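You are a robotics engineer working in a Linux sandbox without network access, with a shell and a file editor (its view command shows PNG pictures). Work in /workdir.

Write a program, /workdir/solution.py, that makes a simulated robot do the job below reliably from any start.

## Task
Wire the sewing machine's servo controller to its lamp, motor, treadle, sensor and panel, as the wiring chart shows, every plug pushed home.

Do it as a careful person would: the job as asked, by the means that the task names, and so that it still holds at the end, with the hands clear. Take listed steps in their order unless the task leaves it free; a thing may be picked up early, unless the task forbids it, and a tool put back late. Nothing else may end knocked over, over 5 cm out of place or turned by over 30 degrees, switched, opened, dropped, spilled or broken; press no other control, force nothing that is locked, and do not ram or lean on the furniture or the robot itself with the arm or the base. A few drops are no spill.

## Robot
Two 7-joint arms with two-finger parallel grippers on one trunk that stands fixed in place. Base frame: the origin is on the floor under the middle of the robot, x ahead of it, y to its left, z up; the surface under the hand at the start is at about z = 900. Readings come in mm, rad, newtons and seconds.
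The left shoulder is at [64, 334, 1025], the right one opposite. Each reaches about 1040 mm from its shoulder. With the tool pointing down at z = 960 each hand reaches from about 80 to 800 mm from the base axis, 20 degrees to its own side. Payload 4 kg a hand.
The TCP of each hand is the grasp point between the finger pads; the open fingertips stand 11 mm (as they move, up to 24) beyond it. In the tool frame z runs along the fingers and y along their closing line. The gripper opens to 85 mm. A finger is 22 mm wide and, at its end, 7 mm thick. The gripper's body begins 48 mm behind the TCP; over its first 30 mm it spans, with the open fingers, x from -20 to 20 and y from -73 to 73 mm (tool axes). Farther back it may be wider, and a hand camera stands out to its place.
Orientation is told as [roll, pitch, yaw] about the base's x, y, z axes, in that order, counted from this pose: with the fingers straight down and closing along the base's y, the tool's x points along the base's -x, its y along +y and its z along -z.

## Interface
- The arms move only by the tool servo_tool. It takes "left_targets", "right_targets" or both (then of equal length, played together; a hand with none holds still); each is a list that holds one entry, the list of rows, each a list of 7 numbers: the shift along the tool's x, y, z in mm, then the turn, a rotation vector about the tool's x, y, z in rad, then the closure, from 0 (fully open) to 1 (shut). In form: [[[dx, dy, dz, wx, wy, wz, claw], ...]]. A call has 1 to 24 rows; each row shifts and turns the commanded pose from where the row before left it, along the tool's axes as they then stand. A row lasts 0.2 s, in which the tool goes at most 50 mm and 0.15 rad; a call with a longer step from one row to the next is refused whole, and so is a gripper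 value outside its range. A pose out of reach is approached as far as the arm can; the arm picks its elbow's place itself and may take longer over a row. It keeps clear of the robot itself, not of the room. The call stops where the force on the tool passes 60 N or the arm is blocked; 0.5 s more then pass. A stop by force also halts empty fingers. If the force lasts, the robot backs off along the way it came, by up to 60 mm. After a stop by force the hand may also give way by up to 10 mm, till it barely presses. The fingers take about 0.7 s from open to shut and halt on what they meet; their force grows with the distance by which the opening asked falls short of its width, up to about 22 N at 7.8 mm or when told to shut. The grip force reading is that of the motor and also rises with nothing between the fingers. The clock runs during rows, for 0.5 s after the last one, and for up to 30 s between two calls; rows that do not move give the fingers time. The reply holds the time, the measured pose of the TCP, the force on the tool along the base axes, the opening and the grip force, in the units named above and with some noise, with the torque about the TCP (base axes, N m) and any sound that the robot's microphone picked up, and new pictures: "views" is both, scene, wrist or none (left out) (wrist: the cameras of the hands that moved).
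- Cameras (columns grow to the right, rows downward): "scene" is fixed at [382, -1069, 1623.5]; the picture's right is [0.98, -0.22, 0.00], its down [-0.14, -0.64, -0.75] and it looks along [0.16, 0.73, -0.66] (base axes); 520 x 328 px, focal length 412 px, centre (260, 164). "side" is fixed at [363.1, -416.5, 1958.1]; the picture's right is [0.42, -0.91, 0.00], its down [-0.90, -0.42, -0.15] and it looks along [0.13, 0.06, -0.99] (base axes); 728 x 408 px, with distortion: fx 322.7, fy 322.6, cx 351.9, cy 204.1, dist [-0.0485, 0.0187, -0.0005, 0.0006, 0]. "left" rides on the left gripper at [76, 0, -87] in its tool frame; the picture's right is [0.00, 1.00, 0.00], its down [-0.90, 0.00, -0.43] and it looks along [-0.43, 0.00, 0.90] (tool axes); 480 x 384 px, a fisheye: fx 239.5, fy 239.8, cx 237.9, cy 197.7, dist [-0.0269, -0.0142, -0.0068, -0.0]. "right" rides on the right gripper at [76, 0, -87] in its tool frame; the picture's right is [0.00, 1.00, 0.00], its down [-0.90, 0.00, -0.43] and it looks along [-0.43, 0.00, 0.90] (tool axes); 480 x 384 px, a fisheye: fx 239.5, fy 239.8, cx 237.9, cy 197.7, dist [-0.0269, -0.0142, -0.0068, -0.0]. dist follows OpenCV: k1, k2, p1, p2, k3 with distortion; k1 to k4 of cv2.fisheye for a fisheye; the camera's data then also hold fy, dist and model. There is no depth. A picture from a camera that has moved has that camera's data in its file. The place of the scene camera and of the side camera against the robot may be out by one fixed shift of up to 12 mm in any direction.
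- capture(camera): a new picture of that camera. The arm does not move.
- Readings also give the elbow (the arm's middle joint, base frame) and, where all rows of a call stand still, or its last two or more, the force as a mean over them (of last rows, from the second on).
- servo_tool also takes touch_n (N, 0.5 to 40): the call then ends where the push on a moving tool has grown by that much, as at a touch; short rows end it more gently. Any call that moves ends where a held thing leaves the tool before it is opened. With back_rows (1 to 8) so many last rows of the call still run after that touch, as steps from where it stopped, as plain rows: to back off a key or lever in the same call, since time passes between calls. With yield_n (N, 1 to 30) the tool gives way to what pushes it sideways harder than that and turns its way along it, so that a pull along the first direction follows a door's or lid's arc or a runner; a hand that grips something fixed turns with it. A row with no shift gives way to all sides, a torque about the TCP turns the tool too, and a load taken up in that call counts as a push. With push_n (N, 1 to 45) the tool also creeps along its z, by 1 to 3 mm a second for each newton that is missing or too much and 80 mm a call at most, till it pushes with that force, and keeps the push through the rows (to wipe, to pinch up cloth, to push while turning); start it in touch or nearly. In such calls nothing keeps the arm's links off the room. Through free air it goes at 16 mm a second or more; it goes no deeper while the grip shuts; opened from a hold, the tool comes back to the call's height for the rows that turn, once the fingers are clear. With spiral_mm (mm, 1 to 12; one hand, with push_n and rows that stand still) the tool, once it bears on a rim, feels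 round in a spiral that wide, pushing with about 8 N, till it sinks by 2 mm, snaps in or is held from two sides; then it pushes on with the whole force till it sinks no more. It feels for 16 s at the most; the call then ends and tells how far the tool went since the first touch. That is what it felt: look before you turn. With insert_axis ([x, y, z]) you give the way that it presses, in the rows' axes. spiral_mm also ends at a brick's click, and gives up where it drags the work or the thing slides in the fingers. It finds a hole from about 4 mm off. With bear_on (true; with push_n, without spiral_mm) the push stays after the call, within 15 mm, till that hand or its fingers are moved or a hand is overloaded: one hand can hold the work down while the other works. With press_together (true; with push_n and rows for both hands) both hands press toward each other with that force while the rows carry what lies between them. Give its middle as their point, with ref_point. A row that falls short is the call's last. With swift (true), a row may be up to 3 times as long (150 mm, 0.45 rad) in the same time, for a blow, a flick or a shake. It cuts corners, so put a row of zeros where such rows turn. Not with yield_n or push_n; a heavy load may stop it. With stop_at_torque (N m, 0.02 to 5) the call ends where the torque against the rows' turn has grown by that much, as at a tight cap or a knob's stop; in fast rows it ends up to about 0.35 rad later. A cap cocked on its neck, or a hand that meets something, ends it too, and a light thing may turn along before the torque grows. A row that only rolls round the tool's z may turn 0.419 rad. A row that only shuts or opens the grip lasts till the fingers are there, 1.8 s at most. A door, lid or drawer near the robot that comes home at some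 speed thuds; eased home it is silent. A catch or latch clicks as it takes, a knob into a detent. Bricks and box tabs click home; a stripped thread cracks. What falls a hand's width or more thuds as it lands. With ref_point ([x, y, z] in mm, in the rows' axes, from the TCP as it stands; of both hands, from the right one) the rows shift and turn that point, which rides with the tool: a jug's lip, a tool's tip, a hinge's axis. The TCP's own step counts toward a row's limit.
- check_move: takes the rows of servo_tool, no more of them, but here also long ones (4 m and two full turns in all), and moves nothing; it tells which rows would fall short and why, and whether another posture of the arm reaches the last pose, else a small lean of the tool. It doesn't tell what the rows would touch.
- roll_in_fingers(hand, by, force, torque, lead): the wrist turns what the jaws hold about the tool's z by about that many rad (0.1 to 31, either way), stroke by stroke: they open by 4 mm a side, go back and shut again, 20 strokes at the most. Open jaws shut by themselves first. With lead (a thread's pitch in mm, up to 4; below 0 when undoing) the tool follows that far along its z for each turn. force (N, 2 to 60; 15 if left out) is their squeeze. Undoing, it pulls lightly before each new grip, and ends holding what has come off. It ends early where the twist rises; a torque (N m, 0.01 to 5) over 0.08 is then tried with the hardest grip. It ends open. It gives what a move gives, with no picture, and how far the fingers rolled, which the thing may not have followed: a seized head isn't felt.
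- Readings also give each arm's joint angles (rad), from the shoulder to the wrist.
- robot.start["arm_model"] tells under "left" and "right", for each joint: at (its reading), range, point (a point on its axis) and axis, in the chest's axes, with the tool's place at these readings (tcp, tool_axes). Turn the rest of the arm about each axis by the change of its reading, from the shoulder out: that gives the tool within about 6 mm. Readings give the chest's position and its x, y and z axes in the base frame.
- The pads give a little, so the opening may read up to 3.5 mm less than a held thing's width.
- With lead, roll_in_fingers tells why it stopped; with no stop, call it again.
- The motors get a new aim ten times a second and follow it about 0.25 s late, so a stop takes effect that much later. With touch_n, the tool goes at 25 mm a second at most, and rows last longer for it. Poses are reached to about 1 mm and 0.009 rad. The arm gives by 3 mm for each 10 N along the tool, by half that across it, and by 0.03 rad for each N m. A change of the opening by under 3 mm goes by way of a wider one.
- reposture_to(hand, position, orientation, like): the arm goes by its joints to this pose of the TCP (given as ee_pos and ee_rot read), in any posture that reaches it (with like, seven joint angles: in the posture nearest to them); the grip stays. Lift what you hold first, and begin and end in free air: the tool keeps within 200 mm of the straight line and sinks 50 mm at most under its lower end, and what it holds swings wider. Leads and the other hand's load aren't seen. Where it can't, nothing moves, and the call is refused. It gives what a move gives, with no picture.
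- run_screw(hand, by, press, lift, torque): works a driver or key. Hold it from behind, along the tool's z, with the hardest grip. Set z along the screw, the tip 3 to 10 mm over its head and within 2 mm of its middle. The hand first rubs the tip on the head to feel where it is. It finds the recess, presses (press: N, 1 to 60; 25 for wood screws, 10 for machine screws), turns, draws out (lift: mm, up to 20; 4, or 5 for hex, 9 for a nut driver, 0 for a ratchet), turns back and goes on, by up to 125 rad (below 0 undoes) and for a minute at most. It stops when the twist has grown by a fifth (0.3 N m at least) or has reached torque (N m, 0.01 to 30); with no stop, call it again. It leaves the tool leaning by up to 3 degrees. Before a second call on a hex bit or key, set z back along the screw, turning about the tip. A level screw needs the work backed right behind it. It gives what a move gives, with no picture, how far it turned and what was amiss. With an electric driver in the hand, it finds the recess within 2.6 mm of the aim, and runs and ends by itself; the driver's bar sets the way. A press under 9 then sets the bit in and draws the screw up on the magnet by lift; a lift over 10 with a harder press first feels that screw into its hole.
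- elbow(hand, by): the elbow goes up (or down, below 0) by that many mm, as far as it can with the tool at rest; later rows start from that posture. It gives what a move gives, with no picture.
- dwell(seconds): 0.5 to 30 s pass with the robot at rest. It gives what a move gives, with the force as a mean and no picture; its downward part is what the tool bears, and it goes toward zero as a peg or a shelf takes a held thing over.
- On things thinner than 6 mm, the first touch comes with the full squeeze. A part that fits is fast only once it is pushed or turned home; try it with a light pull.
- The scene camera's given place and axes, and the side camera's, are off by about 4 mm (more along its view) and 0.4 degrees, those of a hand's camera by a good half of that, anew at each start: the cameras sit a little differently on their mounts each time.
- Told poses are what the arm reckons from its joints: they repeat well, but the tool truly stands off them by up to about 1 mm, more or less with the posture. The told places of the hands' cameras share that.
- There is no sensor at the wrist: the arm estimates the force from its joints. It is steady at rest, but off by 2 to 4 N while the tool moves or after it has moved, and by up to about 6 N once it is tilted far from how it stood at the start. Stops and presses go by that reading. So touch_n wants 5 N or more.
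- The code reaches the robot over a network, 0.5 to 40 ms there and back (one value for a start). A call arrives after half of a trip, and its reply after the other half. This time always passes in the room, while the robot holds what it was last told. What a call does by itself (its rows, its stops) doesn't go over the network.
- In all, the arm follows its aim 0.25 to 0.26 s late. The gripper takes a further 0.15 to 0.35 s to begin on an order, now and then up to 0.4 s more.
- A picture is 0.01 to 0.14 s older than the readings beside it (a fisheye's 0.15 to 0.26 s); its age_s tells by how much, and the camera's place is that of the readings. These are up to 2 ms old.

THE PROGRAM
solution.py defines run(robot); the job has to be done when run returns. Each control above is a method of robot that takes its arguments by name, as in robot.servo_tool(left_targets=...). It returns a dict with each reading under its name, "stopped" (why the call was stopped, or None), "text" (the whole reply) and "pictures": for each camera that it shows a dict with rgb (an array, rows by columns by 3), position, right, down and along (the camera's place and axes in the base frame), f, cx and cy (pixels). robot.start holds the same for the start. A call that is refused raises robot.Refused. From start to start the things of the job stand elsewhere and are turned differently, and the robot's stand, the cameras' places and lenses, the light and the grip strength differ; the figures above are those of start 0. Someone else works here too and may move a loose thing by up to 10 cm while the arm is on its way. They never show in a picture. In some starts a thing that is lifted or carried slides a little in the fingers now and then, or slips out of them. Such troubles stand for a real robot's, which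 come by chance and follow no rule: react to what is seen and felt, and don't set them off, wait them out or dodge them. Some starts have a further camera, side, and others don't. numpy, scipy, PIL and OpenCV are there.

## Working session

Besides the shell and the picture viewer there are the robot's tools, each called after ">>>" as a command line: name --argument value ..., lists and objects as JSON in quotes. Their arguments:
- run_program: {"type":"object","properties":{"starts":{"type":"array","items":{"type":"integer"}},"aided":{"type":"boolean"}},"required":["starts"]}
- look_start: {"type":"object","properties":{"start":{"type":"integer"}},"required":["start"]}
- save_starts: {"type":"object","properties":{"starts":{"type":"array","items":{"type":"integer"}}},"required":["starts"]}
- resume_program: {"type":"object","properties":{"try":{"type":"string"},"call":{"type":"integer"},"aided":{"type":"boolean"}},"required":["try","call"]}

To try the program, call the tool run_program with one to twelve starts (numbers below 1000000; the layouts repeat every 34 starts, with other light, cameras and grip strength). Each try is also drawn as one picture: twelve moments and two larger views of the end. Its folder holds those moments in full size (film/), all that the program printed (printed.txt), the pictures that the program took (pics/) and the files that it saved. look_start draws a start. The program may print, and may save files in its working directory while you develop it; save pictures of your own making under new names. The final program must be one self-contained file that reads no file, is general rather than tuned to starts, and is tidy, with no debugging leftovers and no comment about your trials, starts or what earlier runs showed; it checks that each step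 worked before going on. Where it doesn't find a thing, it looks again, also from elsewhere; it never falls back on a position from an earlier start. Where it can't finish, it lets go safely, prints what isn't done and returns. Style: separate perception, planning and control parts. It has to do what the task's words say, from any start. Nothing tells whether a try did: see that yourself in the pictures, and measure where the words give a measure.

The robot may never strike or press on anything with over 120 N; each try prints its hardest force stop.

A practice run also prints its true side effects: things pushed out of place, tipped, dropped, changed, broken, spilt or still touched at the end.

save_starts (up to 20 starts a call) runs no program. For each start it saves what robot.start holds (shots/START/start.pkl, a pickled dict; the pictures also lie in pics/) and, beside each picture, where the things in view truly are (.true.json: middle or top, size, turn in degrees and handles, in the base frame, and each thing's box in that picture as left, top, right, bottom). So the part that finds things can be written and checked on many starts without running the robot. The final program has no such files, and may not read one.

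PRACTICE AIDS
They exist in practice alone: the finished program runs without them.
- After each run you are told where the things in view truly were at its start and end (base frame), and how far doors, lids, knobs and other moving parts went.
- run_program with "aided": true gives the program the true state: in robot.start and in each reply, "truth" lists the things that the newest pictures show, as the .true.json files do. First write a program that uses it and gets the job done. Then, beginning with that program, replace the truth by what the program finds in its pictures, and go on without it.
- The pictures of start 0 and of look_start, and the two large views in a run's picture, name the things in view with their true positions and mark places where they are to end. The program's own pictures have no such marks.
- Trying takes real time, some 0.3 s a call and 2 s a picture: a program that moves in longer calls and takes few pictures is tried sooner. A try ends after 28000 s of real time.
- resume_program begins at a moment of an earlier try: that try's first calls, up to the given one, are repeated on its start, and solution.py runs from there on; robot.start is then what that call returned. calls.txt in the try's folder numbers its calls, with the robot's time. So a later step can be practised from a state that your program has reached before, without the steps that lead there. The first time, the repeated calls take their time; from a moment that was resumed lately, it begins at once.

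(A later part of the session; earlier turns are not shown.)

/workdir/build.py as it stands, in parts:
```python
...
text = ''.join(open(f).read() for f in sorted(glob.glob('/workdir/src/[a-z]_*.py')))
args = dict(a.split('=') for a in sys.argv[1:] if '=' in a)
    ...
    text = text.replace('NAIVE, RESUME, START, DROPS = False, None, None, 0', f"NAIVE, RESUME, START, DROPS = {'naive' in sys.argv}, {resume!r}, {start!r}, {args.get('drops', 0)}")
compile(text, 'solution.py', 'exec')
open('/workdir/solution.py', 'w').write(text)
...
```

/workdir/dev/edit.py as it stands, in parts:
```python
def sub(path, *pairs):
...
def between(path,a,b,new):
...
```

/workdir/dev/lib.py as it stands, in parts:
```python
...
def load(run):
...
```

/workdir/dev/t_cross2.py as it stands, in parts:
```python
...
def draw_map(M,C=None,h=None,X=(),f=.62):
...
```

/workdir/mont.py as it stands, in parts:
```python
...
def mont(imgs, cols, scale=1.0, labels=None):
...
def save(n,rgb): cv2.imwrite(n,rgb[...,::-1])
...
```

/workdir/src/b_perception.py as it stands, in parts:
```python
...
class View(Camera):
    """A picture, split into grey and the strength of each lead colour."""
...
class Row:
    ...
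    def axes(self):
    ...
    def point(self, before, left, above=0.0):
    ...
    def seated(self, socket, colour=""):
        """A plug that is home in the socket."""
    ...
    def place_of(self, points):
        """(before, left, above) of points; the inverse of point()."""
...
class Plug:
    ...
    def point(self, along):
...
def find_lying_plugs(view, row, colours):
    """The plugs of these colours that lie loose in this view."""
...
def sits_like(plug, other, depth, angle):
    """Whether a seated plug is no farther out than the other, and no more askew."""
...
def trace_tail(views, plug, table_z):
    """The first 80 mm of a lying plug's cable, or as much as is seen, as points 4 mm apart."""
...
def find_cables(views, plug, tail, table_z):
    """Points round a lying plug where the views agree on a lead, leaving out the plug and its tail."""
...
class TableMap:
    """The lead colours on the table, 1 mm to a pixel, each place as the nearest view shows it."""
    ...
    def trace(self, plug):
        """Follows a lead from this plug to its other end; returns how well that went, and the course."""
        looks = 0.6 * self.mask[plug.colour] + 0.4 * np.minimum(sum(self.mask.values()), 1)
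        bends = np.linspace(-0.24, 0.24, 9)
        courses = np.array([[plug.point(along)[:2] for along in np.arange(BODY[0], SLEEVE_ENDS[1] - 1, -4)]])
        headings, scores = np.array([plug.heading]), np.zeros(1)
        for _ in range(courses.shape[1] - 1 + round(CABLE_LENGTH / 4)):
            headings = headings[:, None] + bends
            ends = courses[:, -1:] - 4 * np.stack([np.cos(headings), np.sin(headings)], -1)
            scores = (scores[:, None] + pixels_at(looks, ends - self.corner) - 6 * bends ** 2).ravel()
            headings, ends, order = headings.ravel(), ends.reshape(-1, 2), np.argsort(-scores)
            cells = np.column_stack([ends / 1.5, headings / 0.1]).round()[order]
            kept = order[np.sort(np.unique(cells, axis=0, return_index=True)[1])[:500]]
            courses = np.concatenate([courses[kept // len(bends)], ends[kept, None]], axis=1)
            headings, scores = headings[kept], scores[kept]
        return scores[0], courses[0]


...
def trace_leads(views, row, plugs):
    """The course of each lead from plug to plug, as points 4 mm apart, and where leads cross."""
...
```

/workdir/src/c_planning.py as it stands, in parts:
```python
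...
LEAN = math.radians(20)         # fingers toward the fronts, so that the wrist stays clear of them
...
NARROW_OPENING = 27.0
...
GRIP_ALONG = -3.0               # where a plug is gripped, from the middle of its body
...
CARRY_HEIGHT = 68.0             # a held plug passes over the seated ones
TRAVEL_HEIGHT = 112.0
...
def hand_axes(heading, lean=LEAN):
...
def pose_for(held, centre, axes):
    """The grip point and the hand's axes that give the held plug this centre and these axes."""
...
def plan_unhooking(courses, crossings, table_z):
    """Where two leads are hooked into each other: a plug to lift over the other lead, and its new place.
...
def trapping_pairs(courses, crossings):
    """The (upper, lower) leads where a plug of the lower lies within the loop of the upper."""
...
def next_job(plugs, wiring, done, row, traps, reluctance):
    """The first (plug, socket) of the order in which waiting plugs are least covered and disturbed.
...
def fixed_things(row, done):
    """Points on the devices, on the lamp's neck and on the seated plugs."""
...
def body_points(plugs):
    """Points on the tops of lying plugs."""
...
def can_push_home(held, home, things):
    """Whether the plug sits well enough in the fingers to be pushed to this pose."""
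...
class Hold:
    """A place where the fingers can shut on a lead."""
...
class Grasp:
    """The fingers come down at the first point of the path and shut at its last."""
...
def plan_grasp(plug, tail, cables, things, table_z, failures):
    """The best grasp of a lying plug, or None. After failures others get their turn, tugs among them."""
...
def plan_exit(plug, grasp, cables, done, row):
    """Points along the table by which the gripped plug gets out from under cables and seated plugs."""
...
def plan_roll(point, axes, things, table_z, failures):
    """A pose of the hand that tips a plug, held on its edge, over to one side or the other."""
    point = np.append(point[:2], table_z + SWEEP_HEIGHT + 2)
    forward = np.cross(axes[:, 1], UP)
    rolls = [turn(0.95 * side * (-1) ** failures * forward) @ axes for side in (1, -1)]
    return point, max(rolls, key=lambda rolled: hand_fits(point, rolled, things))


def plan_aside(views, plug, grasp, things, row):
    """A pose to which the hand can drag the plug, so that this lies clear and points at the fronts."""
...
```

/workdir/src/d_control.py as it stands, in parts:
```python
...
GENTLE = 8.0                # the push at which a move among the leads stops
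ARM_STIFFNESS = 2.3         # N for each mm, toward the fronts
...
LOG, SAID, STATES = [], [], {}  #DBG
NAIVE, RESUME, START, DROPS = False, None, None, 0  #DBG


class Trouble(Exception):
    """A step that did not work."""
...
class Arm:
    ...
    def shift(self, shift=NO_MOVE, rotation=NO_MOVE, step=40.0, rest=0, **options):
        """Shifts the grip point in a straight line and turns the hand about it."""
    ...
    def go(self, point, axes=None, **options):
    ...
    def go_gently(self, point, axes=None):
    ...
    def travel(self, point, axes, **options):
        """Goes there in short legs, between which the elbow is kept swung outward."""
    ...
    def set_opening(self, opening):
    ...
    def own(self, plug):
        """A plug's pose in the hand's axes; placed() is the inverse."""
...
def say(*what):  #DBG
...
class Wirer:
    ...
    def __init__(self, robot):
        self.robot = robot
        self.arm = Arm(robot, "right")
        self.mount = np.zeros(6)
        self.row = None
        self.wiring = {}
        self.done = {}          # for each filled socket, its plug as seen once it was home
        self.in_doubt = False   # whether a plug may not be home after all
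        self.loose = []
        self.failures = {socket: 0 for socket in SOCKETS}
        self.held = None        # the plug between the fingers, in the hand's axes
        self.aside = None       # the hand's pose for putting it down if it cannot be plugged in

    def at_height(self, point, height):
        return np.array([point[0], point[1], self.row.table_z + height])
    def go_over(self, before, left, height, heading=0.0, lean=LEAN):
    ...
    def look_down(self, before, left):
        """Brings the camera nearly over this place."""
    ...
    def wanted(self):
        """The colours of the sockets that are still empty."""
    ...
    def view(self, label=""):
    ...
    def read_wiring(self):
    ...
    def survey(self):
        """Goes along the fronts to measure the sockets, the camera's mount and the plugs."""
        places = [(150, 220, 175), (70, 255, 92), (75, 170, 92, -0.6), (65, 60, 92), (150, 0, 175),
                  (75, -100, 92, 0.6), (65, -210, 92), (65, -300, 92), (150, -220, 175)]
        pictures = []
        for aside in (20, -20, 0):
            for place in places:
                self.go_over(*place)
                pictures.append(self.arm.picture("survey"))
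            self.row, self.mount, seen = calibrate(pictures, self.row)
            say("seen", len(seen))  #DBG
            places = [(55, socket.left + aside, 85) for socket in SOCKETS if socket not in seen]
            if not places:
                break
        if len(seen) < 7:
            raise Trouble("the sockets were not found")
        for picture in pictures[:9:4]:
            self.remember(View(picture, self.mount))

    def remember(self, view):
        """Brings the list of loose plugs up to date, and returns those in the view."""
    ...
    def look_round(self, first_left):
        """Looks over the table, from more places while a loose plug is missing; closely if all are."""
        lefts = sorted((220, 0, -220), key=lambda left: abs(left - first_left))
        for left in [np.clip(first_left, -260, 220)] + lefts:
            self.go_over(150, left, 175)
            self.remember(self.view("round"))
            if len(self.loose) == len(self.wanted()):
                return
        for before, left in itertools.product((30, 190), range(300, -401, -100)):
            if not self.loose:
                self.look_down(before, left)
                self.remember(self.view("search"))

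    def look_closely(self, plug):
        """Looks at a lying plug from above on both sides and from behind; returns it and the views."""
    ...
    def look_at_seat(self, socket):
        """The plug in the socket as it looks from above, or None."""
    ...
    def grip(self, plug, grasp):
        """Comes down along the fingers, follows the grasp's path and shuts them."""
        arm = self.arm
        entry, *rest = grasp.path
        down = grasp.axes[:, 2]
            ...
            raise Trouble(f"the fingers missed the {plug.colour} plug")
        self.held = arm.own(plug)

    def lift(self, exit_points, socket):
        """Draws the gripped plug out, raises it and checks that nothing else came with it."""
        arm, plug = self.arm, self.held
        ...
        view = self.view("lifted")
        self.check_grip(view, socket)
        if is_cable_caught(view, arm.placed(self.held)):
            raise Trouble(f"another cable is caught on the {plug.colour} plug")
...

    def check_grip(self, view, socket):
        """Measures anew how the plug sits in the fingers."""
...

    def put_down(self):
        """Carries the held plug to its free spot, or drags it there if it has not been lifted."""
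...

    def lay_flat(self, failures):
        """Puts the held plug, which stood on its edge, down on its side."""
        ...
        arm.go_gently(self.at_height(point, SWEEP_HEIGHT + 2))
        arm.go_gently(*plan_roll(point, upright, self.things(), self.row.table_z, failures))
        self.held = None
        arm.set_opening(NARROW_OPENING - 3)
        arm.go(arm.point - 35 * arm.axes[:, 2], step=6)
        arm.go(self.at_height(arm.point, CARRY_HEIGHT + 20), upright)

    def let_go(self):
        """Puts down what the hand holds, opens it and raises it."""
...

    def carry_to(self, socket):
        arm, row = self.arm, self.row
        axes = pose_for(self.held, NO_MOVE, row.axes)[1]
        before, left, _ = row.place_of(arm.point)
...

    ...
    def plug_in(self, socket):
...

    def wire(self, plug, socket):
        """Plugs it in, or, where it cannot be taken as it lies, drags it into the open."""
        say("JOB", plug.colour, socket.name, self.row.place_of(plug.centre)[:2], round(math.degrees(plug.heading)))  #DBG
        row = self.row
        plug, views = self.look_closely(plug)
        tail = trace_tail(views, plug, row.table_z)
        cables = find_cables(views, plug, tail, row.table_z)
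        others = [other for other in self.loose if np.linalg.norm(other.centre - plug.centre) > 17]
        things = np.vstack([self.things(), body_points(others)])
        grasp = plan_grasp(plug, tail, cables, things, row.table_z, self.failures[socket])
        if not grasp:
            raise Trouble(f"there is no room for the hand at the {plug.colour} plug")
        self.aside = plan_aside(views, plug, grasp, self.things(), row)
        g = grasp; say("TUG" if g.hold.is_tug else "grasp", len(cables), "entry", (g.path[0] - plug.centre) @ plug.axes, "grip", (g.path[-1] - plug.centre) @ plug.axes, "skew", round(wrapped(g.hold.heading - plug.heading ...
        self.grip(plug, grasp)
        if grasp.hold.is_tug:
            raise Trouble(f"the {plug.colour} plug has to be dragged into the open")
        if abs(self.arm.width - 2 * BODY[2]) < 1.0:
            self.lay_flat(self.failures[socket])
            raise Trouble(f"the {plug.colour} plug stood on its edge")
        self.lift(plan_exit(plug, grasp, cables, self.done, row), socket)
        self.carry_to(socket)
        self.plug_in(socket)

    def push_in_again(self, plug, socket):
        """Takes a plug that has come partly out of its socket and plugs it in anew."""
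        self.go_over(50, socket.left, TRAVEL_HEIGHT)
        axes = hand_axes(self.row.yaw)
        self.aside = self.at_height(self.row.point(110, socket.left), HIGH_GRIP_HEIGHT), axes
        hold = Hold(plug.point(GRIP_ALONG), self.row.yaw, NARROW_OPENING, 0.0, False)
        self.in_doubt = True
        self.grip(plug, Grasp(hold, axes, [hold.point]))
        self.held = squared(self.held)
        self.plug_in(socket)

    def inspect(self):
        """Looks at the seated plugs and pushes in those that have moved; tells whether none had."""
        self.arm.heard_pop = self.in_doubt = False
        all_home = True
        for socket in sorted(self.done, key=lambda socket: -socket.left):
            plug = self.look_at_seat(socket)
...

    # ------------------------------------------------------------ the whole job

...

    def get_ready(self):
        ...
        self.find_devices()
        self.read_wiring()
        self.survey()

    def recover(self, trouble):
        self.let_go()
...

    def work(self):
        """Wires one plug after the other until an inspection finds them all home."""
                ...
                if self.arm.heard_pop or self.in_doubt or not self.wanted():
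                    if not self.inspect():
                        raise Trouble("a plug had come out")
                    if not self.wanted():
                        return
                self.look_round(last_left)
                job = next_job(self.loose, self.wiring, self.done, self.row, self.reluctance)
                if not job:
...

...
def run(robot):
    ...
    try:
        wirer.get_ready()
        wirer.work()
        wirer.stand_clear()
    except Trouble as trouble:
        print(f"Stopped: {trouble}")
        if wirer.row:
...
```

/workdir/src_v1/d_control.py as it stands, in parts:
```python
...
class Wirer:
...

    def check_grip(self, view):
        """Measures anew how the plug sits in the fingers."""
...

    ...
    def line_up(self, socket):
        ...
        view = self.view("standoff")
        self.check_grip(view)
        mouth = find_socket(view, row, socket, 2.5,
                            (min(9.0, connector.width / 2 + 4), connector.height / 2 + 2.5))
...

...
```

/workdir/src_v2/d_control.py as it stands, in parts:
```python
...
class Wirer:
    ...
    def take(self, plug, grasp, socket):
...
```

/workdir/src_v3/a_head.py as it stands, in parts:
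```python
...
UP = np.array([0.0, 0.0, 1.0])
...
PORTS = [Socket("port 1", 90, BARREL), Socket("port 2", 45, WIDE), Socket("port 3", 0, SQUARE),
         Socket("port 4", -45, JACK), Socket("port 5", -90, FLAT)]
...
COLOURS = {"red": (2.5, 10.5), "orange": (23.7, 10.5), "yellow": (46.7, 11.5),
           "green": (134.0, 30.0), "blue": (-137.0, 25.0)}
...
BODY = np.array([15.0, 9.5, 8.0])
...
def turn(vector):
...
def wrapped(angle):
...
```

View /workdir/v/a.png

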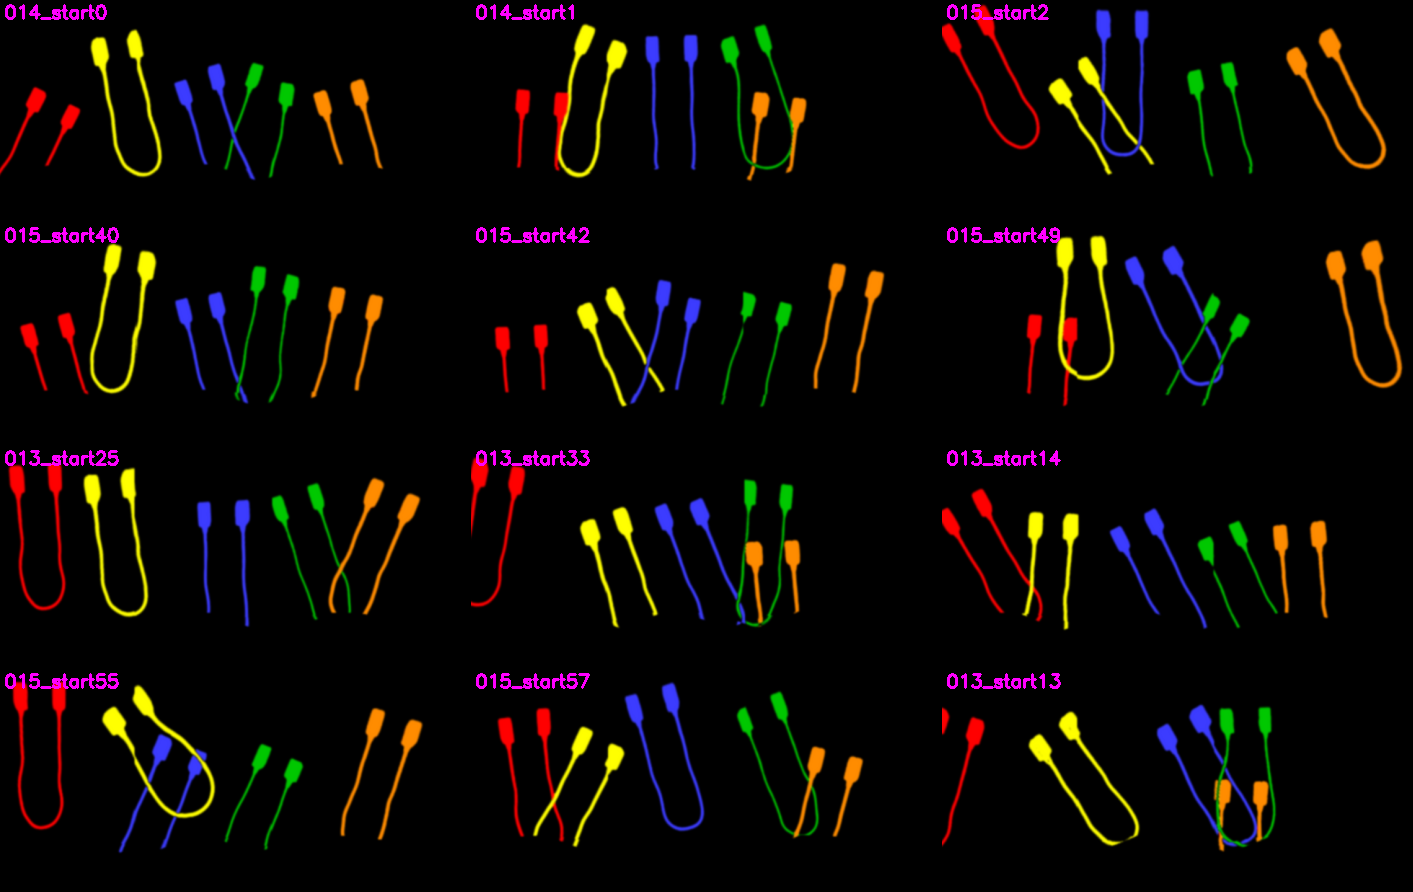

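```bash
cd /workdir && export PYTHONPATH=/workdir/dev:$PYTHONPATH && cat dev/edit.py && cat > /tmp/e1.py <<'E'
from edit import *
D='/workdir/src/d_control.py'
sub(D,
('''        self.loose = []
        self.failures =''','''        self.loose = []
        self.traps = set()      # the (upper, lower) leads where the upper lies round a plug of the lower
        self.failures ='''),
('''        for picture in pictures[:9:4]:
            self.remember(View(picture, self.mount))
''',''),
('''        places = [(150, 220, 175), (70, 255, 92), (75, 170, 92, -0.6), (65, 60, 92), (150, 0, 175),
                  (75, -100, 92, 0.6), (65, -210, 92), (65, -300, 92), (150, -220, 175)]''',
'''        places = [(150, 220, 175), (70, 255, 92), (75, 170, 92, -0.6), (65, 60, 92), (150, 0, 175),
                  (75, -100, 92, 0.6), (65, -210, 92), (65, -300, 92), (150, -220, 175)]'''),
('to measure the sockets, the camera\'s mount and the plugs.','to measure the sockets and the camera\'s mount.'),
('''        for before, left in itertools.product((30, 190), range(300, -401, -100)):
            if not self.loose:
                self.look_down(before, left)
                self.remember(self.view("search"))
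''','''        for before, left in itertools.product((30, 170, 290), range(300, -401, -100)):
            if not self.loose:
                self.look_down(before, left)
                self.remember(self.view("search"))

    def study_leads(self):
        """Looks over the whole bench and then closely at each crossing; returns the courses and crossings."""
        views, self.loose = [], []
        for left, lean in [(left, LEAN) for left in (-220, 0, 220)] + [(left, -LEAN / 2) for left in (220, 0, -220)]:
            self.go_over(150, left, 175, lean=lean)
            views.append(self.view("study"))
            self.remember(views[-1])
        crossings = trace_leads(views, self.row, self.loose)[1]
        for crossing in sorted(crossings, key=lambda crossing: crossing.point[1]):
            before, left, _ = self.row.place_of(np.append(crossing.point, 0.0))
            if np.linalg.norm(views[-1].origin[:2] - crossing.point) > 50 or len(views) == 6:
                self.go_over(max(before - 70, 50.0), left, CARRY_HEIGHT + 12, lean=0.0)
                views.append(self.view("crossing"))
        return trace_leads(views, self.row, self.loose)
'''),
('''    def lift(self, exit_points, socket):''','''    def lift(self, exit_points):'''),
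('''        self.check_grip(view, socket)
        if is_cable''','''        self.check_grip(view)
        if is_cable'''),
('def check_grip(self, view, socket):','def check_grip(self, view):'),
('''        self.held = arm.own(plug)
        if not can_push_home(self.held, self.row.seated(socket), self.things()):
            raise Trouble(f"the {plug.colour} plug has slid in the fingers")
''','''        self.held = arm.own(plug)
        if not can_push_home(self.held, self.row.seated(PORTS[2]), fixed_things(self.row, [])):
            raise Trouble(f"the {plug.colour} plug has slid in the fingers")
'''),
('''        self.check_grip(view, socket)
        mouth =''','''        self.check_grip(view)
        mouth ='''),
('''        arm.go_gently(*plan_roll(point, upright, self.things(), self.row.table_z, failures))
        self.held = None
        arm.set_opening(NARROW_OPENING - 3)
        arm.go(arm.point - 35 * arm.axes[:, 2], step=6)
        arm.go(self.at_height(arm.point, CARRY_HEIGHT + 20), upright)
''','''        arm.travel(*plan_roll(point, upright, self.things(), self.row.table_z, failures), touch_n=GENTLE)
        self.held = None
        arm.set_opening(NARROW_OPENING - 3)
        arm.go_gently(arm.point - 35 * arm.axes[:, 2])
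        arm.travel(self.at_height(arm.point, CARRY_HEIGHT + 20), upright, touch_n=GENTLE)
'''),
('''        self.held = None
        self.done[socket] = home = row.seated(socket, self.wiring[socket])
        self.let_go()
''','''        self.leave_seated(socket)

    def leave_seated(self, socket):
        """Lets go of the plug in the socket and notes how it sits."""
        self.held = None
        self.done[socket] = home = self.row.seated(socket, self.wiring[socket])
        self.let_go()
'''),
('''job = next_job(self.loose, self.wiring, self.done, self.row, self.reluctance)''','''job = next_job(self.loose, self.wiring, self.done, self.row, self.traps, self.reluctance)'''),
('''        wirer.get_ready()
''','''        wirer.get_ready()
        if not wirer.done:  #DBG
            wirer.untangle()  #DBG
        if STAGE == "untangle": return  #DBG
'''),
('NAIVE, RESUME, START, DROPS = False, None, None, 0  #DBG','NAIVE, RESUME, START, DROPS = False, None, None, 0  #DBG\nSTAGE = None  #DBG'),
)
between(D,'    def wire(self, plug, socket):','    # ------------------------------------------------------------ the whole job','''    def wire(self, plug, socket):
        say("JOB", plug.colour, socket.name, self.row.place_of(plug.centre)[:2], round(math.degrees(plug.heading)))  #DBG
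        self.take(plug, self.failures[socket])
        self.carry_to(socket)
        self.plug_in(socket)

    def press_home(self, plug, socket):
        """Grips a plug that may have come partly out of its socket and pushes it in till it bears."""
        arm, inward = self.arm, self.row.axes[:, 0]
        self.go_over(50, socket.left, TRAVEL_HEIGHT)
        hold = Hold(plug.point(GRIP_ALONG), self.row.yaw, NARROW_OPENING, 0.0, False)
        self.grip(plug, Grasp(hold, hand_axes(self.row.yaw), [hold.point]))
        self.held = None
        unloaded = arm.force
        for _ in range(10):
            arm.shift(2.5 * inward)
            push = (unloaded - arm.force) @ inward
            say("press", round(push, 1), arm.force, "*" * ("snap" in arm.text))  #DBG
            if arm.stopped or push > 17:
                break
        arm.shift(-push / ARM_STIFFNESS * inward, step=4)
        self.leave_seated(socket)

    def inspect(self):
        """Looks at the seated plugs, presses home those that have moved and strikes off those that are gone."""
        self.arm.heard_pop, self.in_doubt = False, True
        moved = []
        for socket in sorted(self.done, key=lambda socket: -socket.left):
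            plug = self.look_at_seat(socket)
            if plug: say("moved", socket.name, (plug.centre - self.done[socket].centre) @ self.row.axes, round(math.degrees(plug.heading - self.done[socket].heading), 1))  #DBG
            if not plug:
                say("UNSEATED gone", socket.name)  #DBG
                del self.done[socket]
            elif not sits_like(plug, self.done[socket], 1.2, 0.06):
                say("UNSEATED", socket.name)  #DBG
                moved.append((plug, socket))
        self.in_doubt = False
        for plug, socket in moved:
            self.press_home(plug, socket)

''')
sub(D,
('''    def put_down(self):''','''    def take(self, plug, failures):
        """Lifts a lying plug or, where it cannot be taken as it lies, drags it into the open."""
        row = self.row
        plug, views = self.look_closely(plug)
        tail = trace_tail(views, plug, row.table_z)
        cables = find_cables(views, plug, tail, row.table_z)
        others = [other for other in self.loose if np.linalg.norm(other.centre - plug.centre) > 17]
        things = np.vstack([self.things(), body_points(others)])
        grasp = plan_grasp(plug, tail, cables, things, row.table_z, failures)
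        if not grasp:
            raise Trouble(f"there is no room for the hand at the {plug.colour} plug")
        self.aside = plan_aside(views, plug, grasp, self.things(), row)
        g = grasp; say("TUG" if g.hold.is_tug else "grasp", len(cables), "entry", (g.path[0] - plug.centre) @ plug.axes, "grip", (g.path[-1] - plug.centre) @ plug.axes, "skew", round(wrapped(g.hold.heading - plug.heading), 1), "sweeps" * g.sweeps, "exit", [round(np.linalg.norm(p - g.path[-1])) for p in plan_exit(plug, grasp, cables, self.done, row)], "merit", round(g.merit, 1))  #DBG
        self.grip(plug, grasp)
        if grasp.hold.is_tug:
            raise Trouble(f"the {plug.colour} plug has to be dragged into the open")
        if abs(self.arm.width - 2 * BODY[2]) < 1.0:
            self.lay_flat(failures)
            raise Trouble(f"the {plug.colour} plug stood on its edge")
        self.lift(plan_exit(plug, grasp, cables, self.done, row))

    def put_down(self):'''),
('''    def work(self):''','''    def untangle(self):
        """Lifts plugs over other leads till no two leads are hooked into each other."""
        for failures in range(5):
            try:
                courses, crossings = self.study_leads()
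                self.traps = trapping_pairs(courses, crossings)
                move = plan_unhooking(courses, crossings, self.row.table_z)
                say("TANGLE", len(self.loose), [f"{x.upper[0]}/{x.lower[0]}{x.twist:+.1f}" for x in crossings], self.traps, move and move[0].colour)  #DBG
                if not move:
                    return
                plug, place = move
                self.take(plug, failures)
                self.aside = pose_for(self.held, place.centre + 2 * UP, place.axes)
                self.let_go()
            except Trouble as trouble:
                say("TROUBLE", trouble)  #DBG
                self.recover(trouble)

    def work(self):'''),
('''                    if not self.inspect():
                        raise Trouble("a plug had come out")
                    if not self.wanted():
                        return
''','''                    self.inspect()
                    if self.arm.heard_pop or self.in_doubt:
                        raise Trouble("a plug may not be home")
                    if not self.wanted():
                        return
'''))
sub('/workdir/build.py',("compile(text,","if 'stage' in args: text = text.replace('STAGE = None', f'STAGE = {args[\"stage\"]!r}')\ncompile(text,"))
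sub('/workdir/src/b_perception.py',
('looks = 0.6 * self.mask[plug.colour] + 0.4 * np.minimum(sum(self.mask.values()), 1)','looks = 0.75 * np.sqrt(self.mask[plug.colour]) + 0.25 * np.minimum(sum(self.mask.values()), 1)'))
sub('/workdir/src/c_planning.py',('turn(0.95 * side','turn(0.85 * side'))
E
python /tmp/e1.py && python build.py stage=untangle
```

```text
def sub(path, *pairs):
    s=open(path).read()
    for a,b in pairs:
        assert s.count(a)==1,(path,a,s.count(a))
        s=s.replace(a,b)
    open(path,'w').write(s)
def between(path,a,b,new):
    s=open(path).read(); i=s.index(a); j=s.index(b,i) if b else len(s)
    open(path,'w').write(s[:i]+new+s[j:])
1656 lines
```

```bash
cd /workdir && export PYTHONPATH=/workdir/dev:$PYTHONPATH && cat > /tmp/e2.py <<'E'
from edit import *
D='/workdir/src/d_control.py'
sub(D,
('''        if not wirer.done:  #DBG
            wirer.untangle()  #DBG
''',''),
('''        self.read_wiring()
        self.survey()
''','''        self.read_wiring()
        self.survey()
        self.untangle()
'''),
('''        if not can_push_home(self.held, self.row.seated(PORTS[2]), fixed_things(self.row, [])):
            raise Trouble(f"the {plug.colour} plug has slid in the fingers")
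''',''),
('''    def carry_to(self, socket):
        arm, row = self.arm, self.row
''','''    def check_fit(self, socket):
        if not can_push_home(self.held, self.row.seated(socket), self.things()):
            raise Trouble(f"the {self.held.colour} plug has slid in the fingers")

    def carry_to(self, socket):
        arm, row = self.arm, self.row
        self.check_fit(socket)
'''),
('''        self.check_grip(view)
        mouth =''','''        self.check_grip(view)
        self.check_fit(socket)
        mouth ='''),
('''        self.arm.heard_pop, self.in_doubt = False, True
''','''        self.arm.heard_pop = self.in_doubt = False
'''),
('''        self.in_doubt = False
        for plug, socket in moved:''','''        for plug, socket in moved:'''),
)
E
python /tmp/e2.py && python build.py stage=untangle && cat dev/log.sh dev/brief.py dev/show.py
```

```text
1658 lines
#!/bin/bash
# usage: log.sh RUN PATTERN
grep -E "${2:-JOB|TROUBLE|STOP|>>|TUG|NOSNAP|SWING|caught|grasp|UNSEAT}" /workdir/runs/$1/say.txt | sed -E 's/\(right hand\): the force on the tool changed by as much as was asked[^[]*/touch /; s/ +/ /g; s/\[ /[/g; s/the right arm: //; s/ retreat 0//' | cut -c1-150
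import sys,re
def brief(run,limit):
    out=[]
    for l in open(f'/workdir/runs/{run}/say.txt'):
        m=re.match(r'\[ *(\d+) #(\d+)\] +(.*)',l)
        if not m: continue
        n,t=m[2],m[3]
        if t.startswith('JOB'):
            w=t.split(); s=w[3] if w[2]=='port' else 'D'; out.append(f'| #{n} {w[1][0]}{s}')
        elif t.startswith('TUG'): out.append('TUG')
        elif t.startswith('TROUBLE'):
            k=[v for a,v in (('dragged',''),('put_down','putstop'),('force on the tool changed','touch'),('slid','slid'),('slipped','SLIPPED'),('not where','gone'),('missed','missed'),('sides alone','width'),('caught','caught'),('no room','noroom'),('come out',''),('its edge','EDGE'),('not go into','NOGO'),('no loose','nosight'),('practice','DROP'),('refused','REFUSED'),('not reach','NOREACH')) if a in t]
            out.append((k[0] if k else t[8:60])+(f'@{n}' if k and k[0] in('touch','slid','SLIPPED','caught') else ''))
        elif 'NOSNAP' in t: out.append('nosnap')
        elif t.startswith('UNSEATED'): out.append(f'OUT({t[9:].replace("port ","")})@{n}')
        elif 'heard' in t: out.append(t.split('heard: ')[1].strip())
    s=' '.join(o for o in out if o); print('==',run,s[:limit])
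for r in sys.argv[2:]: brief(r,int(sys.argv[1]))
import sys
from mont import *
run=sys.argv[1]; import glob
L=pickle.load(open(sorted(glob.glob(f'/workdir/runs/{run}*/log.pkl'))[0],'rb'))['log']
idx=[]
for a in sys.argv[2].split(','):
    if '-' in a: i,j=a.split('-'); idx+=range(int(i),int(j)+1)
    elif a.isdigit(): idx.append(int(a))
    else: idx+=[i+1 for i,l in enumerate(L) if l[0]==a]
idx=[i for i in idx if i<=len(L)]
sc=float(sys.argv[3]) if len(sys.argv)>3 else 1.0
cols=int(sys.argv[4]) if len(sys.argv)>4 else 3
save('/workdir/v/a.png',mont([L[i-1][1]['rgb'][::-1,::-1] for i in idx],cols,sc,['%d %s c%d'%(i,L[i-1][0],L[i-1][5]) for i in idx]))
```

>>> run_program --starts '[2,8,24,23,0,21,25,6]'

```text
start 2: the program ran to its end; ended at 137 s after 101 calls; force stops 0; side effects: none; picture: runs/016_start2/film.png
truly, at the start (base frame, mm): yellow lead middle [409.0, -220.0, 903.0]; yellow plug middle [492.0, -128.0, 908.0], turned -56.0 degrees; yellow plug middle [525.0, -176.0, 908.0], turned -59.0 degrees; red lead middle [483.0, -38.0, 903.0]; red plug middle [576.0, 45.0, 908.0], turned -62.0 degrees; red plug middle [603.0, -8.0, 908.0], turned -62.0 degrees; green lead middle [395.0, -399.0, 903.0]; green plug middle [510.0, -346.0, 908.0], turned -79.0 degrees; green plug middle [521.0, -404.0, 908.0], turned -79.0 degrees; orange lead middle [449.0, -596.0, 903.0]; orange plug middle [543.0, -510.0, 908.0], turned -61.0 degrees; orange plug middle [572.0, -563.0, 908.0], turned -61.0 degrees; blue lead middle [478.0, -229.0, 904.0]; blue plug middle [599.0, -201.0, 908.0], turned -90.0 degrees; blue plug middle [599.0, -261.0, 908.0], turned -90.0 degrees; cone of thread middle [100.0, -620.0, 908.0], turned -90.0 degrees
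truly, at the end (base frame, mm): yellow lead middle [409.0, -225.0, 903.0]; yellow plug middle [492.0, -128.0, 908.0], turned -56.0 degrees; yellow plug middle [545.0, -231.0, 908.0], turned -87.0 degrees; red lead middle [483.0, -38.0, 903.0]; red plug middle [576.0, 45.0, 908.0], turned -62.0 degrees; red plug middle [603.0, -8.0, 908.0], turned -62.0 degrees; green lead middle [395.0, -399.0, 903.0]; green plug middle [510.0, -346.0, 908.0], turned -79.0 degrees; green plug middle [521.0, -404.0, 908.0], turned -79.0 degrees; orange lead middle [449.0, -596.0, 903.0]; orange plug middle [543.0, -510.0, 908.0], turned -61.0 degrees; orange plug middle [572.0, -563.0, 908.0], turned -61.0 degrees; blue lead middle [478.0, -234.0, 904.0]; blue plug middle [599.0, -201.0, 908.0], turned -90.0 degrees; blue plug middle [599.0, -261.0, 908.0], turned -90.0 degrees

start 8: the program ran to its end; ended at 164 s after 120 calls; force stops 0; side effects: none; picture: runs/016_start8/film.png
truly, at the start (base frame, mm): yellow lead middle [344.0, -252.0, 904.0]; yellow plug middle [441.0, -176.0, 908.0], turned -67.0 degrees; yellow plug middle [464.0, -222.0, 908.0], turned -64.0 degrees; red lead middle [286.0, -79.0, 903.0]; red plug middle [405.0, -42.0, 908.0], turned -87.0 degrees; red plug middle [408.0, -102.0, 908.0], turned -87.0 degrees; green lead middle [334.0, -434.0, 903.0]; green plug middle [460.0, -437.0, 908.0], turned -105.0 degrees; green plug middle [445.0, -495.0, 908.0], turned -105.0 degrees; orange lead middle [376.0, -585.0, 903.0]; orange plug middle [502.0, -578.0, 908.0], turned -101.0 degrees; orange plug middle [491.0, -637.0, 908.0], turned -101.0 degrees; blue lead middle [345.0, -294.0, 904.0]; blue plug middle [477.0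, -300.0, 908.0], turned -99.0 degrees; blue plug middle [449.0, -345.0, 908.0], turned -102.0 degrees
truly, at the end (base frame, mm): yellow lead middle [343.0, -250.0, 904.0]; yellow plug middle [441.0, -176.0, 908.0], turned -67.0 degrees; yellow plug middle [464.0, -222.0, 908.0], turned -64.0 degrees; red lead middle [286.0, -79.0, 903.0]; red plug middle [405.0, -42.0, 908.0], turned -87.0 degrees; red plug middle [408.0, -102.0, 908.0], turned -87.0 degrees; green lead middle [334.0, -434.0, 903.0]; green plug middle [460.0, -437.0, 908.0], turned -105.0 degrees; green plug middle [445.0, -495.0, 908.0], turned -105.0 degrees; orange lead middle [376.0, -585.0, 903.0]; orange plug middle [502.0, -578.0, 908.0], turned -101.0 degrees; orange plug middle [491.0, -637.0, 908.0], turned -101.0 degrees; blue lead middle [312.0, -304.0, 903.0]; blue plug middle [406.0, -220.0, 908.0], turned -67.0 degrees; blue plug middle [449.0, -346.0, 908.0], turned -101.0 degrees

start 24: the program ran to its end; ended at 155 s after 108 calls; force stops 0; side effects: none; picture: runs/016_start24/film.png
truly, at the start (base frame, mm): yellow lead middle [448.0, -165.0, 904.0]; yellow plug middle [549.0, -90.0, 908.0], turned -68.0 degrees; yellow plug middle [571.0, -147.0, 908.0], turned -67.0 degrees; red lead middle [416.0, 47.0, 903.0]; red plug middle [537.0, 18.0, 908.0], turned -118.0 degrees; red plug middle [509.0, -36.0, 908.0], turned -118.0 degrees; green lead middle [411.0, -360.0, 903.0]; green plug middle [537.0, -375.0, 908.0], turned -111.0 degrees; green plug middle [515.0, -431.0, 908.0], turned -111.0 degrees; orange lead middle [477.0, -595.0, 903.0]; orange plug middle [599.0, -562.0, 908.0], turned -89.0 degrees; orange plug middle [601.0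, -622.0, 908.0], turned -89.0 degrees; blue lead middle [456.0, -245.0, 904.0]; blue plug middle [580.0, -259.0, 908.0], turned -111.0 degrees; blue plug middle [559.0, -315.0, 908.0], turned -111.0 degrees; cone of thread middle [100.0, -620.0, 908.0], turned -90.0 degrees
truly, at the end (base frame, mm): yellow lead middle [421.0, -173.0, 903.0]; yellow plug middle [549.0, -91.0, 908.0], turned -66.0 degrees; yellow plug middle [520.0, -267.0, 908.0], turned -112.0 degrees; red lead middle [416.0, 47.0, 903.0]; red plug middle [537.0, 18.0, 908.0], turned -118.0 degrees; red plug middle [509.0, -36.0, 908.0], turned -118.0 degrees; green lead middle [411.0, -360.0, 903.0]; green plug middle [537.0, -375.0, 908.0], turned -111.0 degrees; green plug middle [515.0, -431.0, 908.0], turned -111.0 degrees; orange lead middle [477.0, -595.0, 903.0]; orange plug middle [599.0, -562.0, 908.0], turned -89.0 degrees; orange plug middle [601.0, -622.0, 908.0], turned -89.0 degrees; blue lead middle [457.0, -243.0, 904.0]; blue plug middle [580.0, -259.0, 908.0], turned -111.0 degrees; blue plug middle [559.0, -315.0, 908.0], turned -111.0 degrees

start 23: the program ran to its end; ended at 181 s after 133 calls; force stops 0; side effects: none; picture: runs/016_start23/film.png
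truly, at the start (base frame, mm): yellow lead middle [352.0, -90.0, 904.0]; yellow plug middle [474.0, -115.0, 908.0], turned -114.0 degrees; yellow plug middle [449.0, -169.0, 908.0], turned -115.0 degrees; red lead middle [377.0, -43.0, 904.0]; red plug middle [489.0, 4.0, 908.0], turned -82.0 degrees; red plug middle [503.0, -55.0, 908.0], turned -86.0 degrees; green lead middle [406.0, -451.0, 903.0]; green plug middle [511.0, -381.0, 908.0], turned -70.0 degrees; green plug middle [531.0, -437.0, 908.0], turned -70.0 degrees; orange lead middle [319.0, -494.0, 904.0]; orange plug middle [446.0, -496.0, 908.0], turned -104.0 degrees; orange plug middle [431.0, -554.0, 908.0], turned -104.0 degrees; blue lead middle [418.0, -266.0, 903.0]; blue plug middle [526.0, -203.0, 908.0], turned -74.0 degrees; blue plug middle [543.0, -261.0, 908.0], turned -74.0 degrees; cone of thread middle [50.0, -620.0, 908.0], turned -90.0 degrees
truly, at the end (base frame, mm): yellow lead middle [330.0, -89.0, 903.0]; yellow plug middle [445.0, -31.0, 908.0], turned -82.0 degrees; yellow plug middle [449.0, -169.0, 908.0], turned -115.0 degrees; red lead middle [376.0, -42.0, 904.0]; red plug middle [489.0, 4.0, 908.0], turned -82.0 degrees; red plug middle [503.0, -55.0, 908.0], turned -86.0 degrees; green lead middle [406.0, -451.0, 903.0]; green plug middle [511.0, -381.0, 908.0], turned -70.0 degrees; green plug middle [531.0, -437.0, 908.0], turned -70.0 degrees; orange lead middle [319.0, -494.0, 904.0]; orange plug middle [446.0, -496.0, 908.0], turned -104.0 degrees; orange plug middle [431.0, -554.0, 908.0], turned -104.0 degrees; blue lead middle [418.0, -266.0, 903.0]; blue plug middle [526.0, -203.0, 908.0], turned -74.0 degrees; blue plug middle [543.0, -261.0, 908.0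], turned -74.0 degrees

start 0: the program ran to its end; ended at 149 s after 105 calls; force stops 0; side effects: none; picture: runs/016_start0/film.png
truly, at the start (base frame, mm): yellow lead middle [444.0, -254.0, 903.0]; yellow plug middle [555.0, -199.0, 908.0], turned -78.0 degrees; yellow plug middle [568.0, -257.0, 908.0], turned -78.0 degrees; red lead middle [357.0, -71.0, 903.0]; red plug middle [479.0, -98.0, 908.0], turned -116.0 degrees; red plug middle [452.0, -151.0, 908.0], turned -116.0 degrees; green lead middle [387.0, -442.0, 904.0]; green plug middle [520.0, -447.0, 908.0], turned -107.0 degrees; green plug middle [489.0, -504.0, 908.0], turned -99.0 degrees; orange lead middle [366.0, -624.0, 903.0]; orange plug middle [476.0, -560.0, 908.0], turned -73.0 degrees; orange plug middle [493.0, -617.0, 908.0], turned -73.0 degrees; blue lead middle [389.0, -401.0, 904.0]; blue plug middle [491.0, -337.0, 908.0], turned -72.0 degrees; blue plug middle [516.0, -388.0, 908.0], turned -74.0 degrees; cone of thread middle [100.0, -720.0, 908.0], turned -90.0 degrees
truly, at the end (base frame, mm): yellow lead middle [444.0, -254.0, 903.0]; yellow plug middle [555.0, -199.0, 908.0], turned -78.0 degrees; yellow plug middle [568.0, -257.0, 908.0], turned -78.0 degrees; red lead middle [357.0, -71.0, 903.0]; red plug middle [479.0, -98.0, 908.0], turned -116.0 degrees; red plug middle [452.0, -151.0, 908.0], turned -116.0 degrees; green lead middle [364.0, -445.0, 904.0]; green plug middle [498.0, -446.0, 908.0], turned -101.0 degrees; green plug middle [466.0, -504.0, 908.0], turned -96.0 degrees; orange lead middle [366.0, -624.0, 903.0]; orange plug middle [476.0, -560.0, 908.0], turned -73.0 degrees; orange plug middle [493.0, -617.0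, 908.0], turned -73.0 degrees; blue lead middle [354.0, -393.0, 903.0]; blue plug middle [489.0, -338.0, 908.0], turned -72.0 degrees; blue plug middle [453.0, -463.0, 908.0], turned -104.0 degrees; cone of thread middle [100.0, -720.0, 908.0], turned -90.0 degrees

start 21: the program ran to its end; ended at 84 s after 62 calls; force stops 0; side effects: none; picture: runs/016_start21/film.png
truly, at the start (base frame, mm): yellow lead middle [476.0, -217.0, 910.0]; yellow plug middle [553.0, -120.0, 908.0], turned -55.0 degrees; yellow plug middle [588.0, -169.0, 908.0], turned -55.0 degrees; red lead middle [472.0, -4.0, 903.0]; red plug middle [592.0, 27.0, 908.0], turned -90.0 degrees; red plug middle [592.0, -33.0, 908.0], turned -90.0 degrees; green lead middle [376.0, -339.0, 903.0]; green plug middle [501.0, -358.0, 908.0], turned -113.0 degrees; green plug middle [478.0, -414.0, 908.0], turned -113.0 degrees; orange lead middle [428.0, -536.0, 903.0]; orange plug middle [555.0, -542.0, 908.0], turned -107.0 degrees; orange plug middle [537.0, -600.0, 908.0], turned -107.0 degrees; blue lead middle [390.0, -182.0, 903.0]; blue plug middle [514.0, -201.0, 908.0], turned -112.0 degrees; blue plug middle [491.0, -256.0, 908.0], turned -112.0 degrees; cone of thread middle [100.0, -620.0, 908.0], turned -90.0 degrees
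truly, at the end (base frame, mm): yellow lead middle [476.0, -217.0, 910.0]; yellow plug middle [553.0, -120.0, 908.0], turned -55.0 degrees; yellow plug middle [588.0, -169.0, 908.0], turned -55.0 degrees; red lead middle [472.0, -4.0, 903.0]; red plug middle [592.0, 27.0, 908.0], turned -90.0 degrees; red plug middle [592.0, -33.0, 908.0], turned -90.0 degrees; green lead middle [376.0, -339.0, 903.0]; green plug middle [501.0, -358.0, 908.0], turned -113.0 degrees; green plug middle [478.0, -414.0, 908.0], turned -113.0 degrees; orange lead middle [428.0, -536.0, 903.0]; orange plug middle [555.0, -542.0, 908.0], turned -107.0 degrees; orange plug middle [537.0, -600.0, 908.0], turned -107.0 degrees; blue lead middle [390.0, -182.0, 903.0]; blue plug middle [514.0, -201.0, 908.0], turned -112.0 degrees; blue plug middle [491.0, -256.0, 908.0], turned -112.0 degrees

start 25: the program ran to its end; ended at 76 s after 57 calls; force stops 0; side effects: none; picture: runs/016_start25/film.png
truly, at the start (base frame, mm): yellow lead middle [454.0, -134.0, 903.0]; yellow plug middle [569.0, -86.0, 908.0], turned -81.0 degrees; yellow plug middle [578.0, -145.0, 908.0], turned -81.0 degrees; red lead middle [465.0, -4.0, 903.0]; red plug middle [584.0, 33.0, 908.0], turned -87.0 degrees; red plug middle [588.0, -27.0, 908.0], turned -87.0 degrees; green lead middle [432.0, -459.0, 903.0]; green plug middle [540.0, -392.0, 908.0], turned -72.0 degrees; green plug middle [558.0, -449.0, 908.0], turned -72.0 degrees; orange lead middle [438.0, -521.0, 905.0]; orange plug middle [564.0, -541.0, 908.0], turned -113.0 degrees; orange plug middle [540.0, -596.0, 908.0], turned -113.0 degrees; blue lead middle [410.0, -303.0, 903.0]; blue plug middle [529.0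, -268.0, 908.0], turned -87.0 degrees; blue plug middle [532.0, -328.0, 908.0], turned -87.0 degrees
truly, at the end (base frame, mm): yellow lead middle [454.0, -134.0, 903.0]; yellow plug middle [569.0, -86.0, 908.0], turned -81.0 degrees; yellow plug middle [578.0, -145.0, 908.0], turned -81.0 degrees; red lead middle [465.0, -4.0, 903.0]; red plug middle [584.0, 33.0, 908.0], turned -87.0 degrees; red plug middle [588.0, -27.0, 908.0], turned -87.0 degrees; green lead middle [432.0, -459.0, 903.0]; green plug middle [540.0, -392.0, 908.0], turned -72.0 degrees; green plug middle [558.0, -449.0, 908.0], turned -72.0 degrees; orange lead middle [438.0, -521.0, 905.0]; orange plug middle [564.0, -541.0, 908.0], turned -113.0 degrees; orange plug middle [540.0, -596.0, 908.0], turned -113.0 degrees; blue lead middle [410.0, -303.0, 903.0]; blue plug middle [529.0, -268.0, 908.0], turned -87.0 degrees; blue plug middle [532.0, -328.0, 908.0], turned -87.0 degrees; cone of thread middle [140.0, -700.0, 908.0], turned -90.0 degrees

start 6: the program ran to its end; ended at 84 s after 63 calls; force stops 0; side effects: none; picture: runs/016_start6/film.png
truly, at the start (base frame, mm): yellow lead middle [406.0, -127.0, 903.0]; yellow plug middle [530.0, -118.0, 908.0], turned -100.0 degrees; yellow plug middle [520.0, -177.0, 908.0], turned -100.0 degrees; red lead middle [300.0, -50.0, 903.0]; red plug middle [408.0, 11.0, 908.0], turned -74.0 degrees; red plug middle [425.0, -46.0, 908.0], turned -74.0 degrees; green lead middle [374.0, -362.0, 904.0]; green plug middle [501.0, -353.0, 908.0], turned -95.0 degrees; green plug middle [488.0, -411.0, 908.0], turned -104.0 degrees; orange lead middle [341.0, -487.0, 903.0]; orange plug middle [468.0, -483.0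, 908.0], turned -102.0 degrees; orange plug middle [456.0, -541.0, 908.0], turned -102.0 degrees; blue lead middle [336.0, -294.0, 903.0]; blue plug middle [448.0, -237.0, 908.0], turned -76.0 degrees; blue plug middle [457.0, -288.0, 908.0], turned -75.0 degrees
truly, at the end (base frame, mm): yellow lead middle [406.0, -127.0, 903.0]; yellow plug middle [530.0, -118.0, 908.0], turned -100.0 degrees; yellow plug middle [520.0, -177.0, 908.0], turned -100.0 degrees; red lead middle [300.0, -50.0, 903.0]; red plug middle [408.0, 11.0, 908.0], turned -74.0 degrees; red plug middle [425.0, -46.0, 908.0], turned -74.0 degrees; green lead middle [374.0, -362.0, 904.0]; green plug middle [501.0, -353.0, 908.0], turned -95.0 degrees; green plug middle [488.0, -411.0, 908.0], turned -104.0 degrees; orange lead middle [341.0, -487.0, 903.0]; orange plug middle [468.0, -483.0, 908.0], turned -102.0 degrees; orange plug middle [456.0, -541.0, 908.0], turned -102.0 degrees; blue lead middle [336.0, -294.0, 903.0]; blue plug middle [448.0, -237.0, 908.0], turned -76.0 degrees; blue plug middle [457.0, -288.0, 908.0], turned -75.0 degrees; cone of thread middle [50.0, -620.0, 908.0], turned -90.0 degrees
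```

```bash
cd /workdir && export PYTHONPATH=/workdir/dev:$PYTHONPATH && for s in 2 8 24 23 0 21 25 6; do echo == $s; dev/log.sh 016_start$s "TANGLE|TROUBLE|STOP|SWING|>>|grasp|TUG"; done; cat > dev/t_cross3.py <<'E'
from t_cross2 import *
def studies(run):
    L,row,mount=load(run); out=[]; cur=[]
    for l in L:
        if l[0] in('study','crossing'):
            if l[0]=='study' and (len(cur)>=6): out.append(cur); cur=[]
            cur.append(View(l[1],mount))
    return out+[cur],row
def found(Vs,row):
    P=[]
    for V in Vs[:6]:
        for p in find_lying_plugs(V,row,COLOURS):
            if all(np.linalg.norm(p.centre-q.centre)>17 for q in P if q.colour==p.colour): P.append(p)
    return P
if __name__=='__main__':
  ims=[];lab=[]
  for run in sys.argv[1:]:
    S,row=studies(run)
    for Vs in S:
        P=found(Vs,row); C,X=trace_leads(Vs,row,P); h=plan_unhooking(C,X,row.table_z)
        print(run,len(P),[f'{x.upper[0]}/{x.lower[0]}{x.twist:+.1f}' for x in X])
        ims.append(draw_map(TableMap(Vs,row),C,h,X)); lab.append(run)
  save('/workdir/v/a.png',mont(ims,3,1.0,lab))
E
python dev/t_cross3.py 016_start{2,8,24,23,0,21,25,6} > /dev/null
```

```text
== 2
[77 #19] TANGLE 10 ['y/b+1.0', 'b/y+1.0'] set() yellow
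[87 #22] grasp 4929 entry [-3. -0. 4.3] grip [-3. -0. 4.3] skew 0.0 exit [] merit 6.0
[137 #31] TANGLE 10 ['b/y+1.0'] {('blue', 'yellow')} None
== 8
[85 #19] TANGLE 10 ['b/y-1.0', 'y/b-1.0'] set() blue
[98 #22] grasp 3475 entry [-3. -0. 0.7] grip [-3. -0. 0.7] skew 0.0 exit [] merit 6.0
[164 #31] TANGLE 10 ['y/b-1.0'] {('yellow', 'blue')} None
== 24
[81 #19] TANGLE 10 ['y/b-1.0', 'b/y-1.0'] set() yellow
[91 #22] grasp 2678 entry [-3. -0. 0.9] grip [-3. -0. 0.9] skew 0.0 exit [] merit 6.0
[155 #31] TANGLE 10 ['b/y+1.0'] {('blue', 'yellow')} None
== 23
[93 #21] TANGLE 10 ['o/g-1.0', 'o/g+1.0', 'y/r+1.0', 'r/y+1.0'] set() yellow
[105 #24] grasp 4440 entry [-3. 0. 1.] grip [-3. 0. 1.] skew 0.0 exit [] merit 6.0
[181 #35] TANGLE 10 ['o/g+1.0', 'o/g-1.0', 'r/y-1.0'] {('red', 'yellow')} None
== 0
[26 #2] SWING 0.06080524998032763
[80 #19] TANGLE 10 ['b/g+1.0', 'g/b+1.0'] set() blue
[93 #22] grasp 3737 entry [-3. 0. 1.2] grip [-3. 0. 1.2] skew 0.0 exit [] merit 6.0
[149 #31] TANGLE 10 ['g/b-1.0'] {('green', 'blue')} None
== 21
[84 #20] TANGLE 10 ['y/b-1.0', 'y/b+1.0', 'y/b-1.0'] {('yellow', 'blue')} None
== 25
[76 #19] TANGLE 10 ['o/g+1.0', 'o/g-1.0'] set() None
== 6
[84 #18] TANGLE 10 ['g/b-1.0', 'g/b+1.0'] set() None
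```

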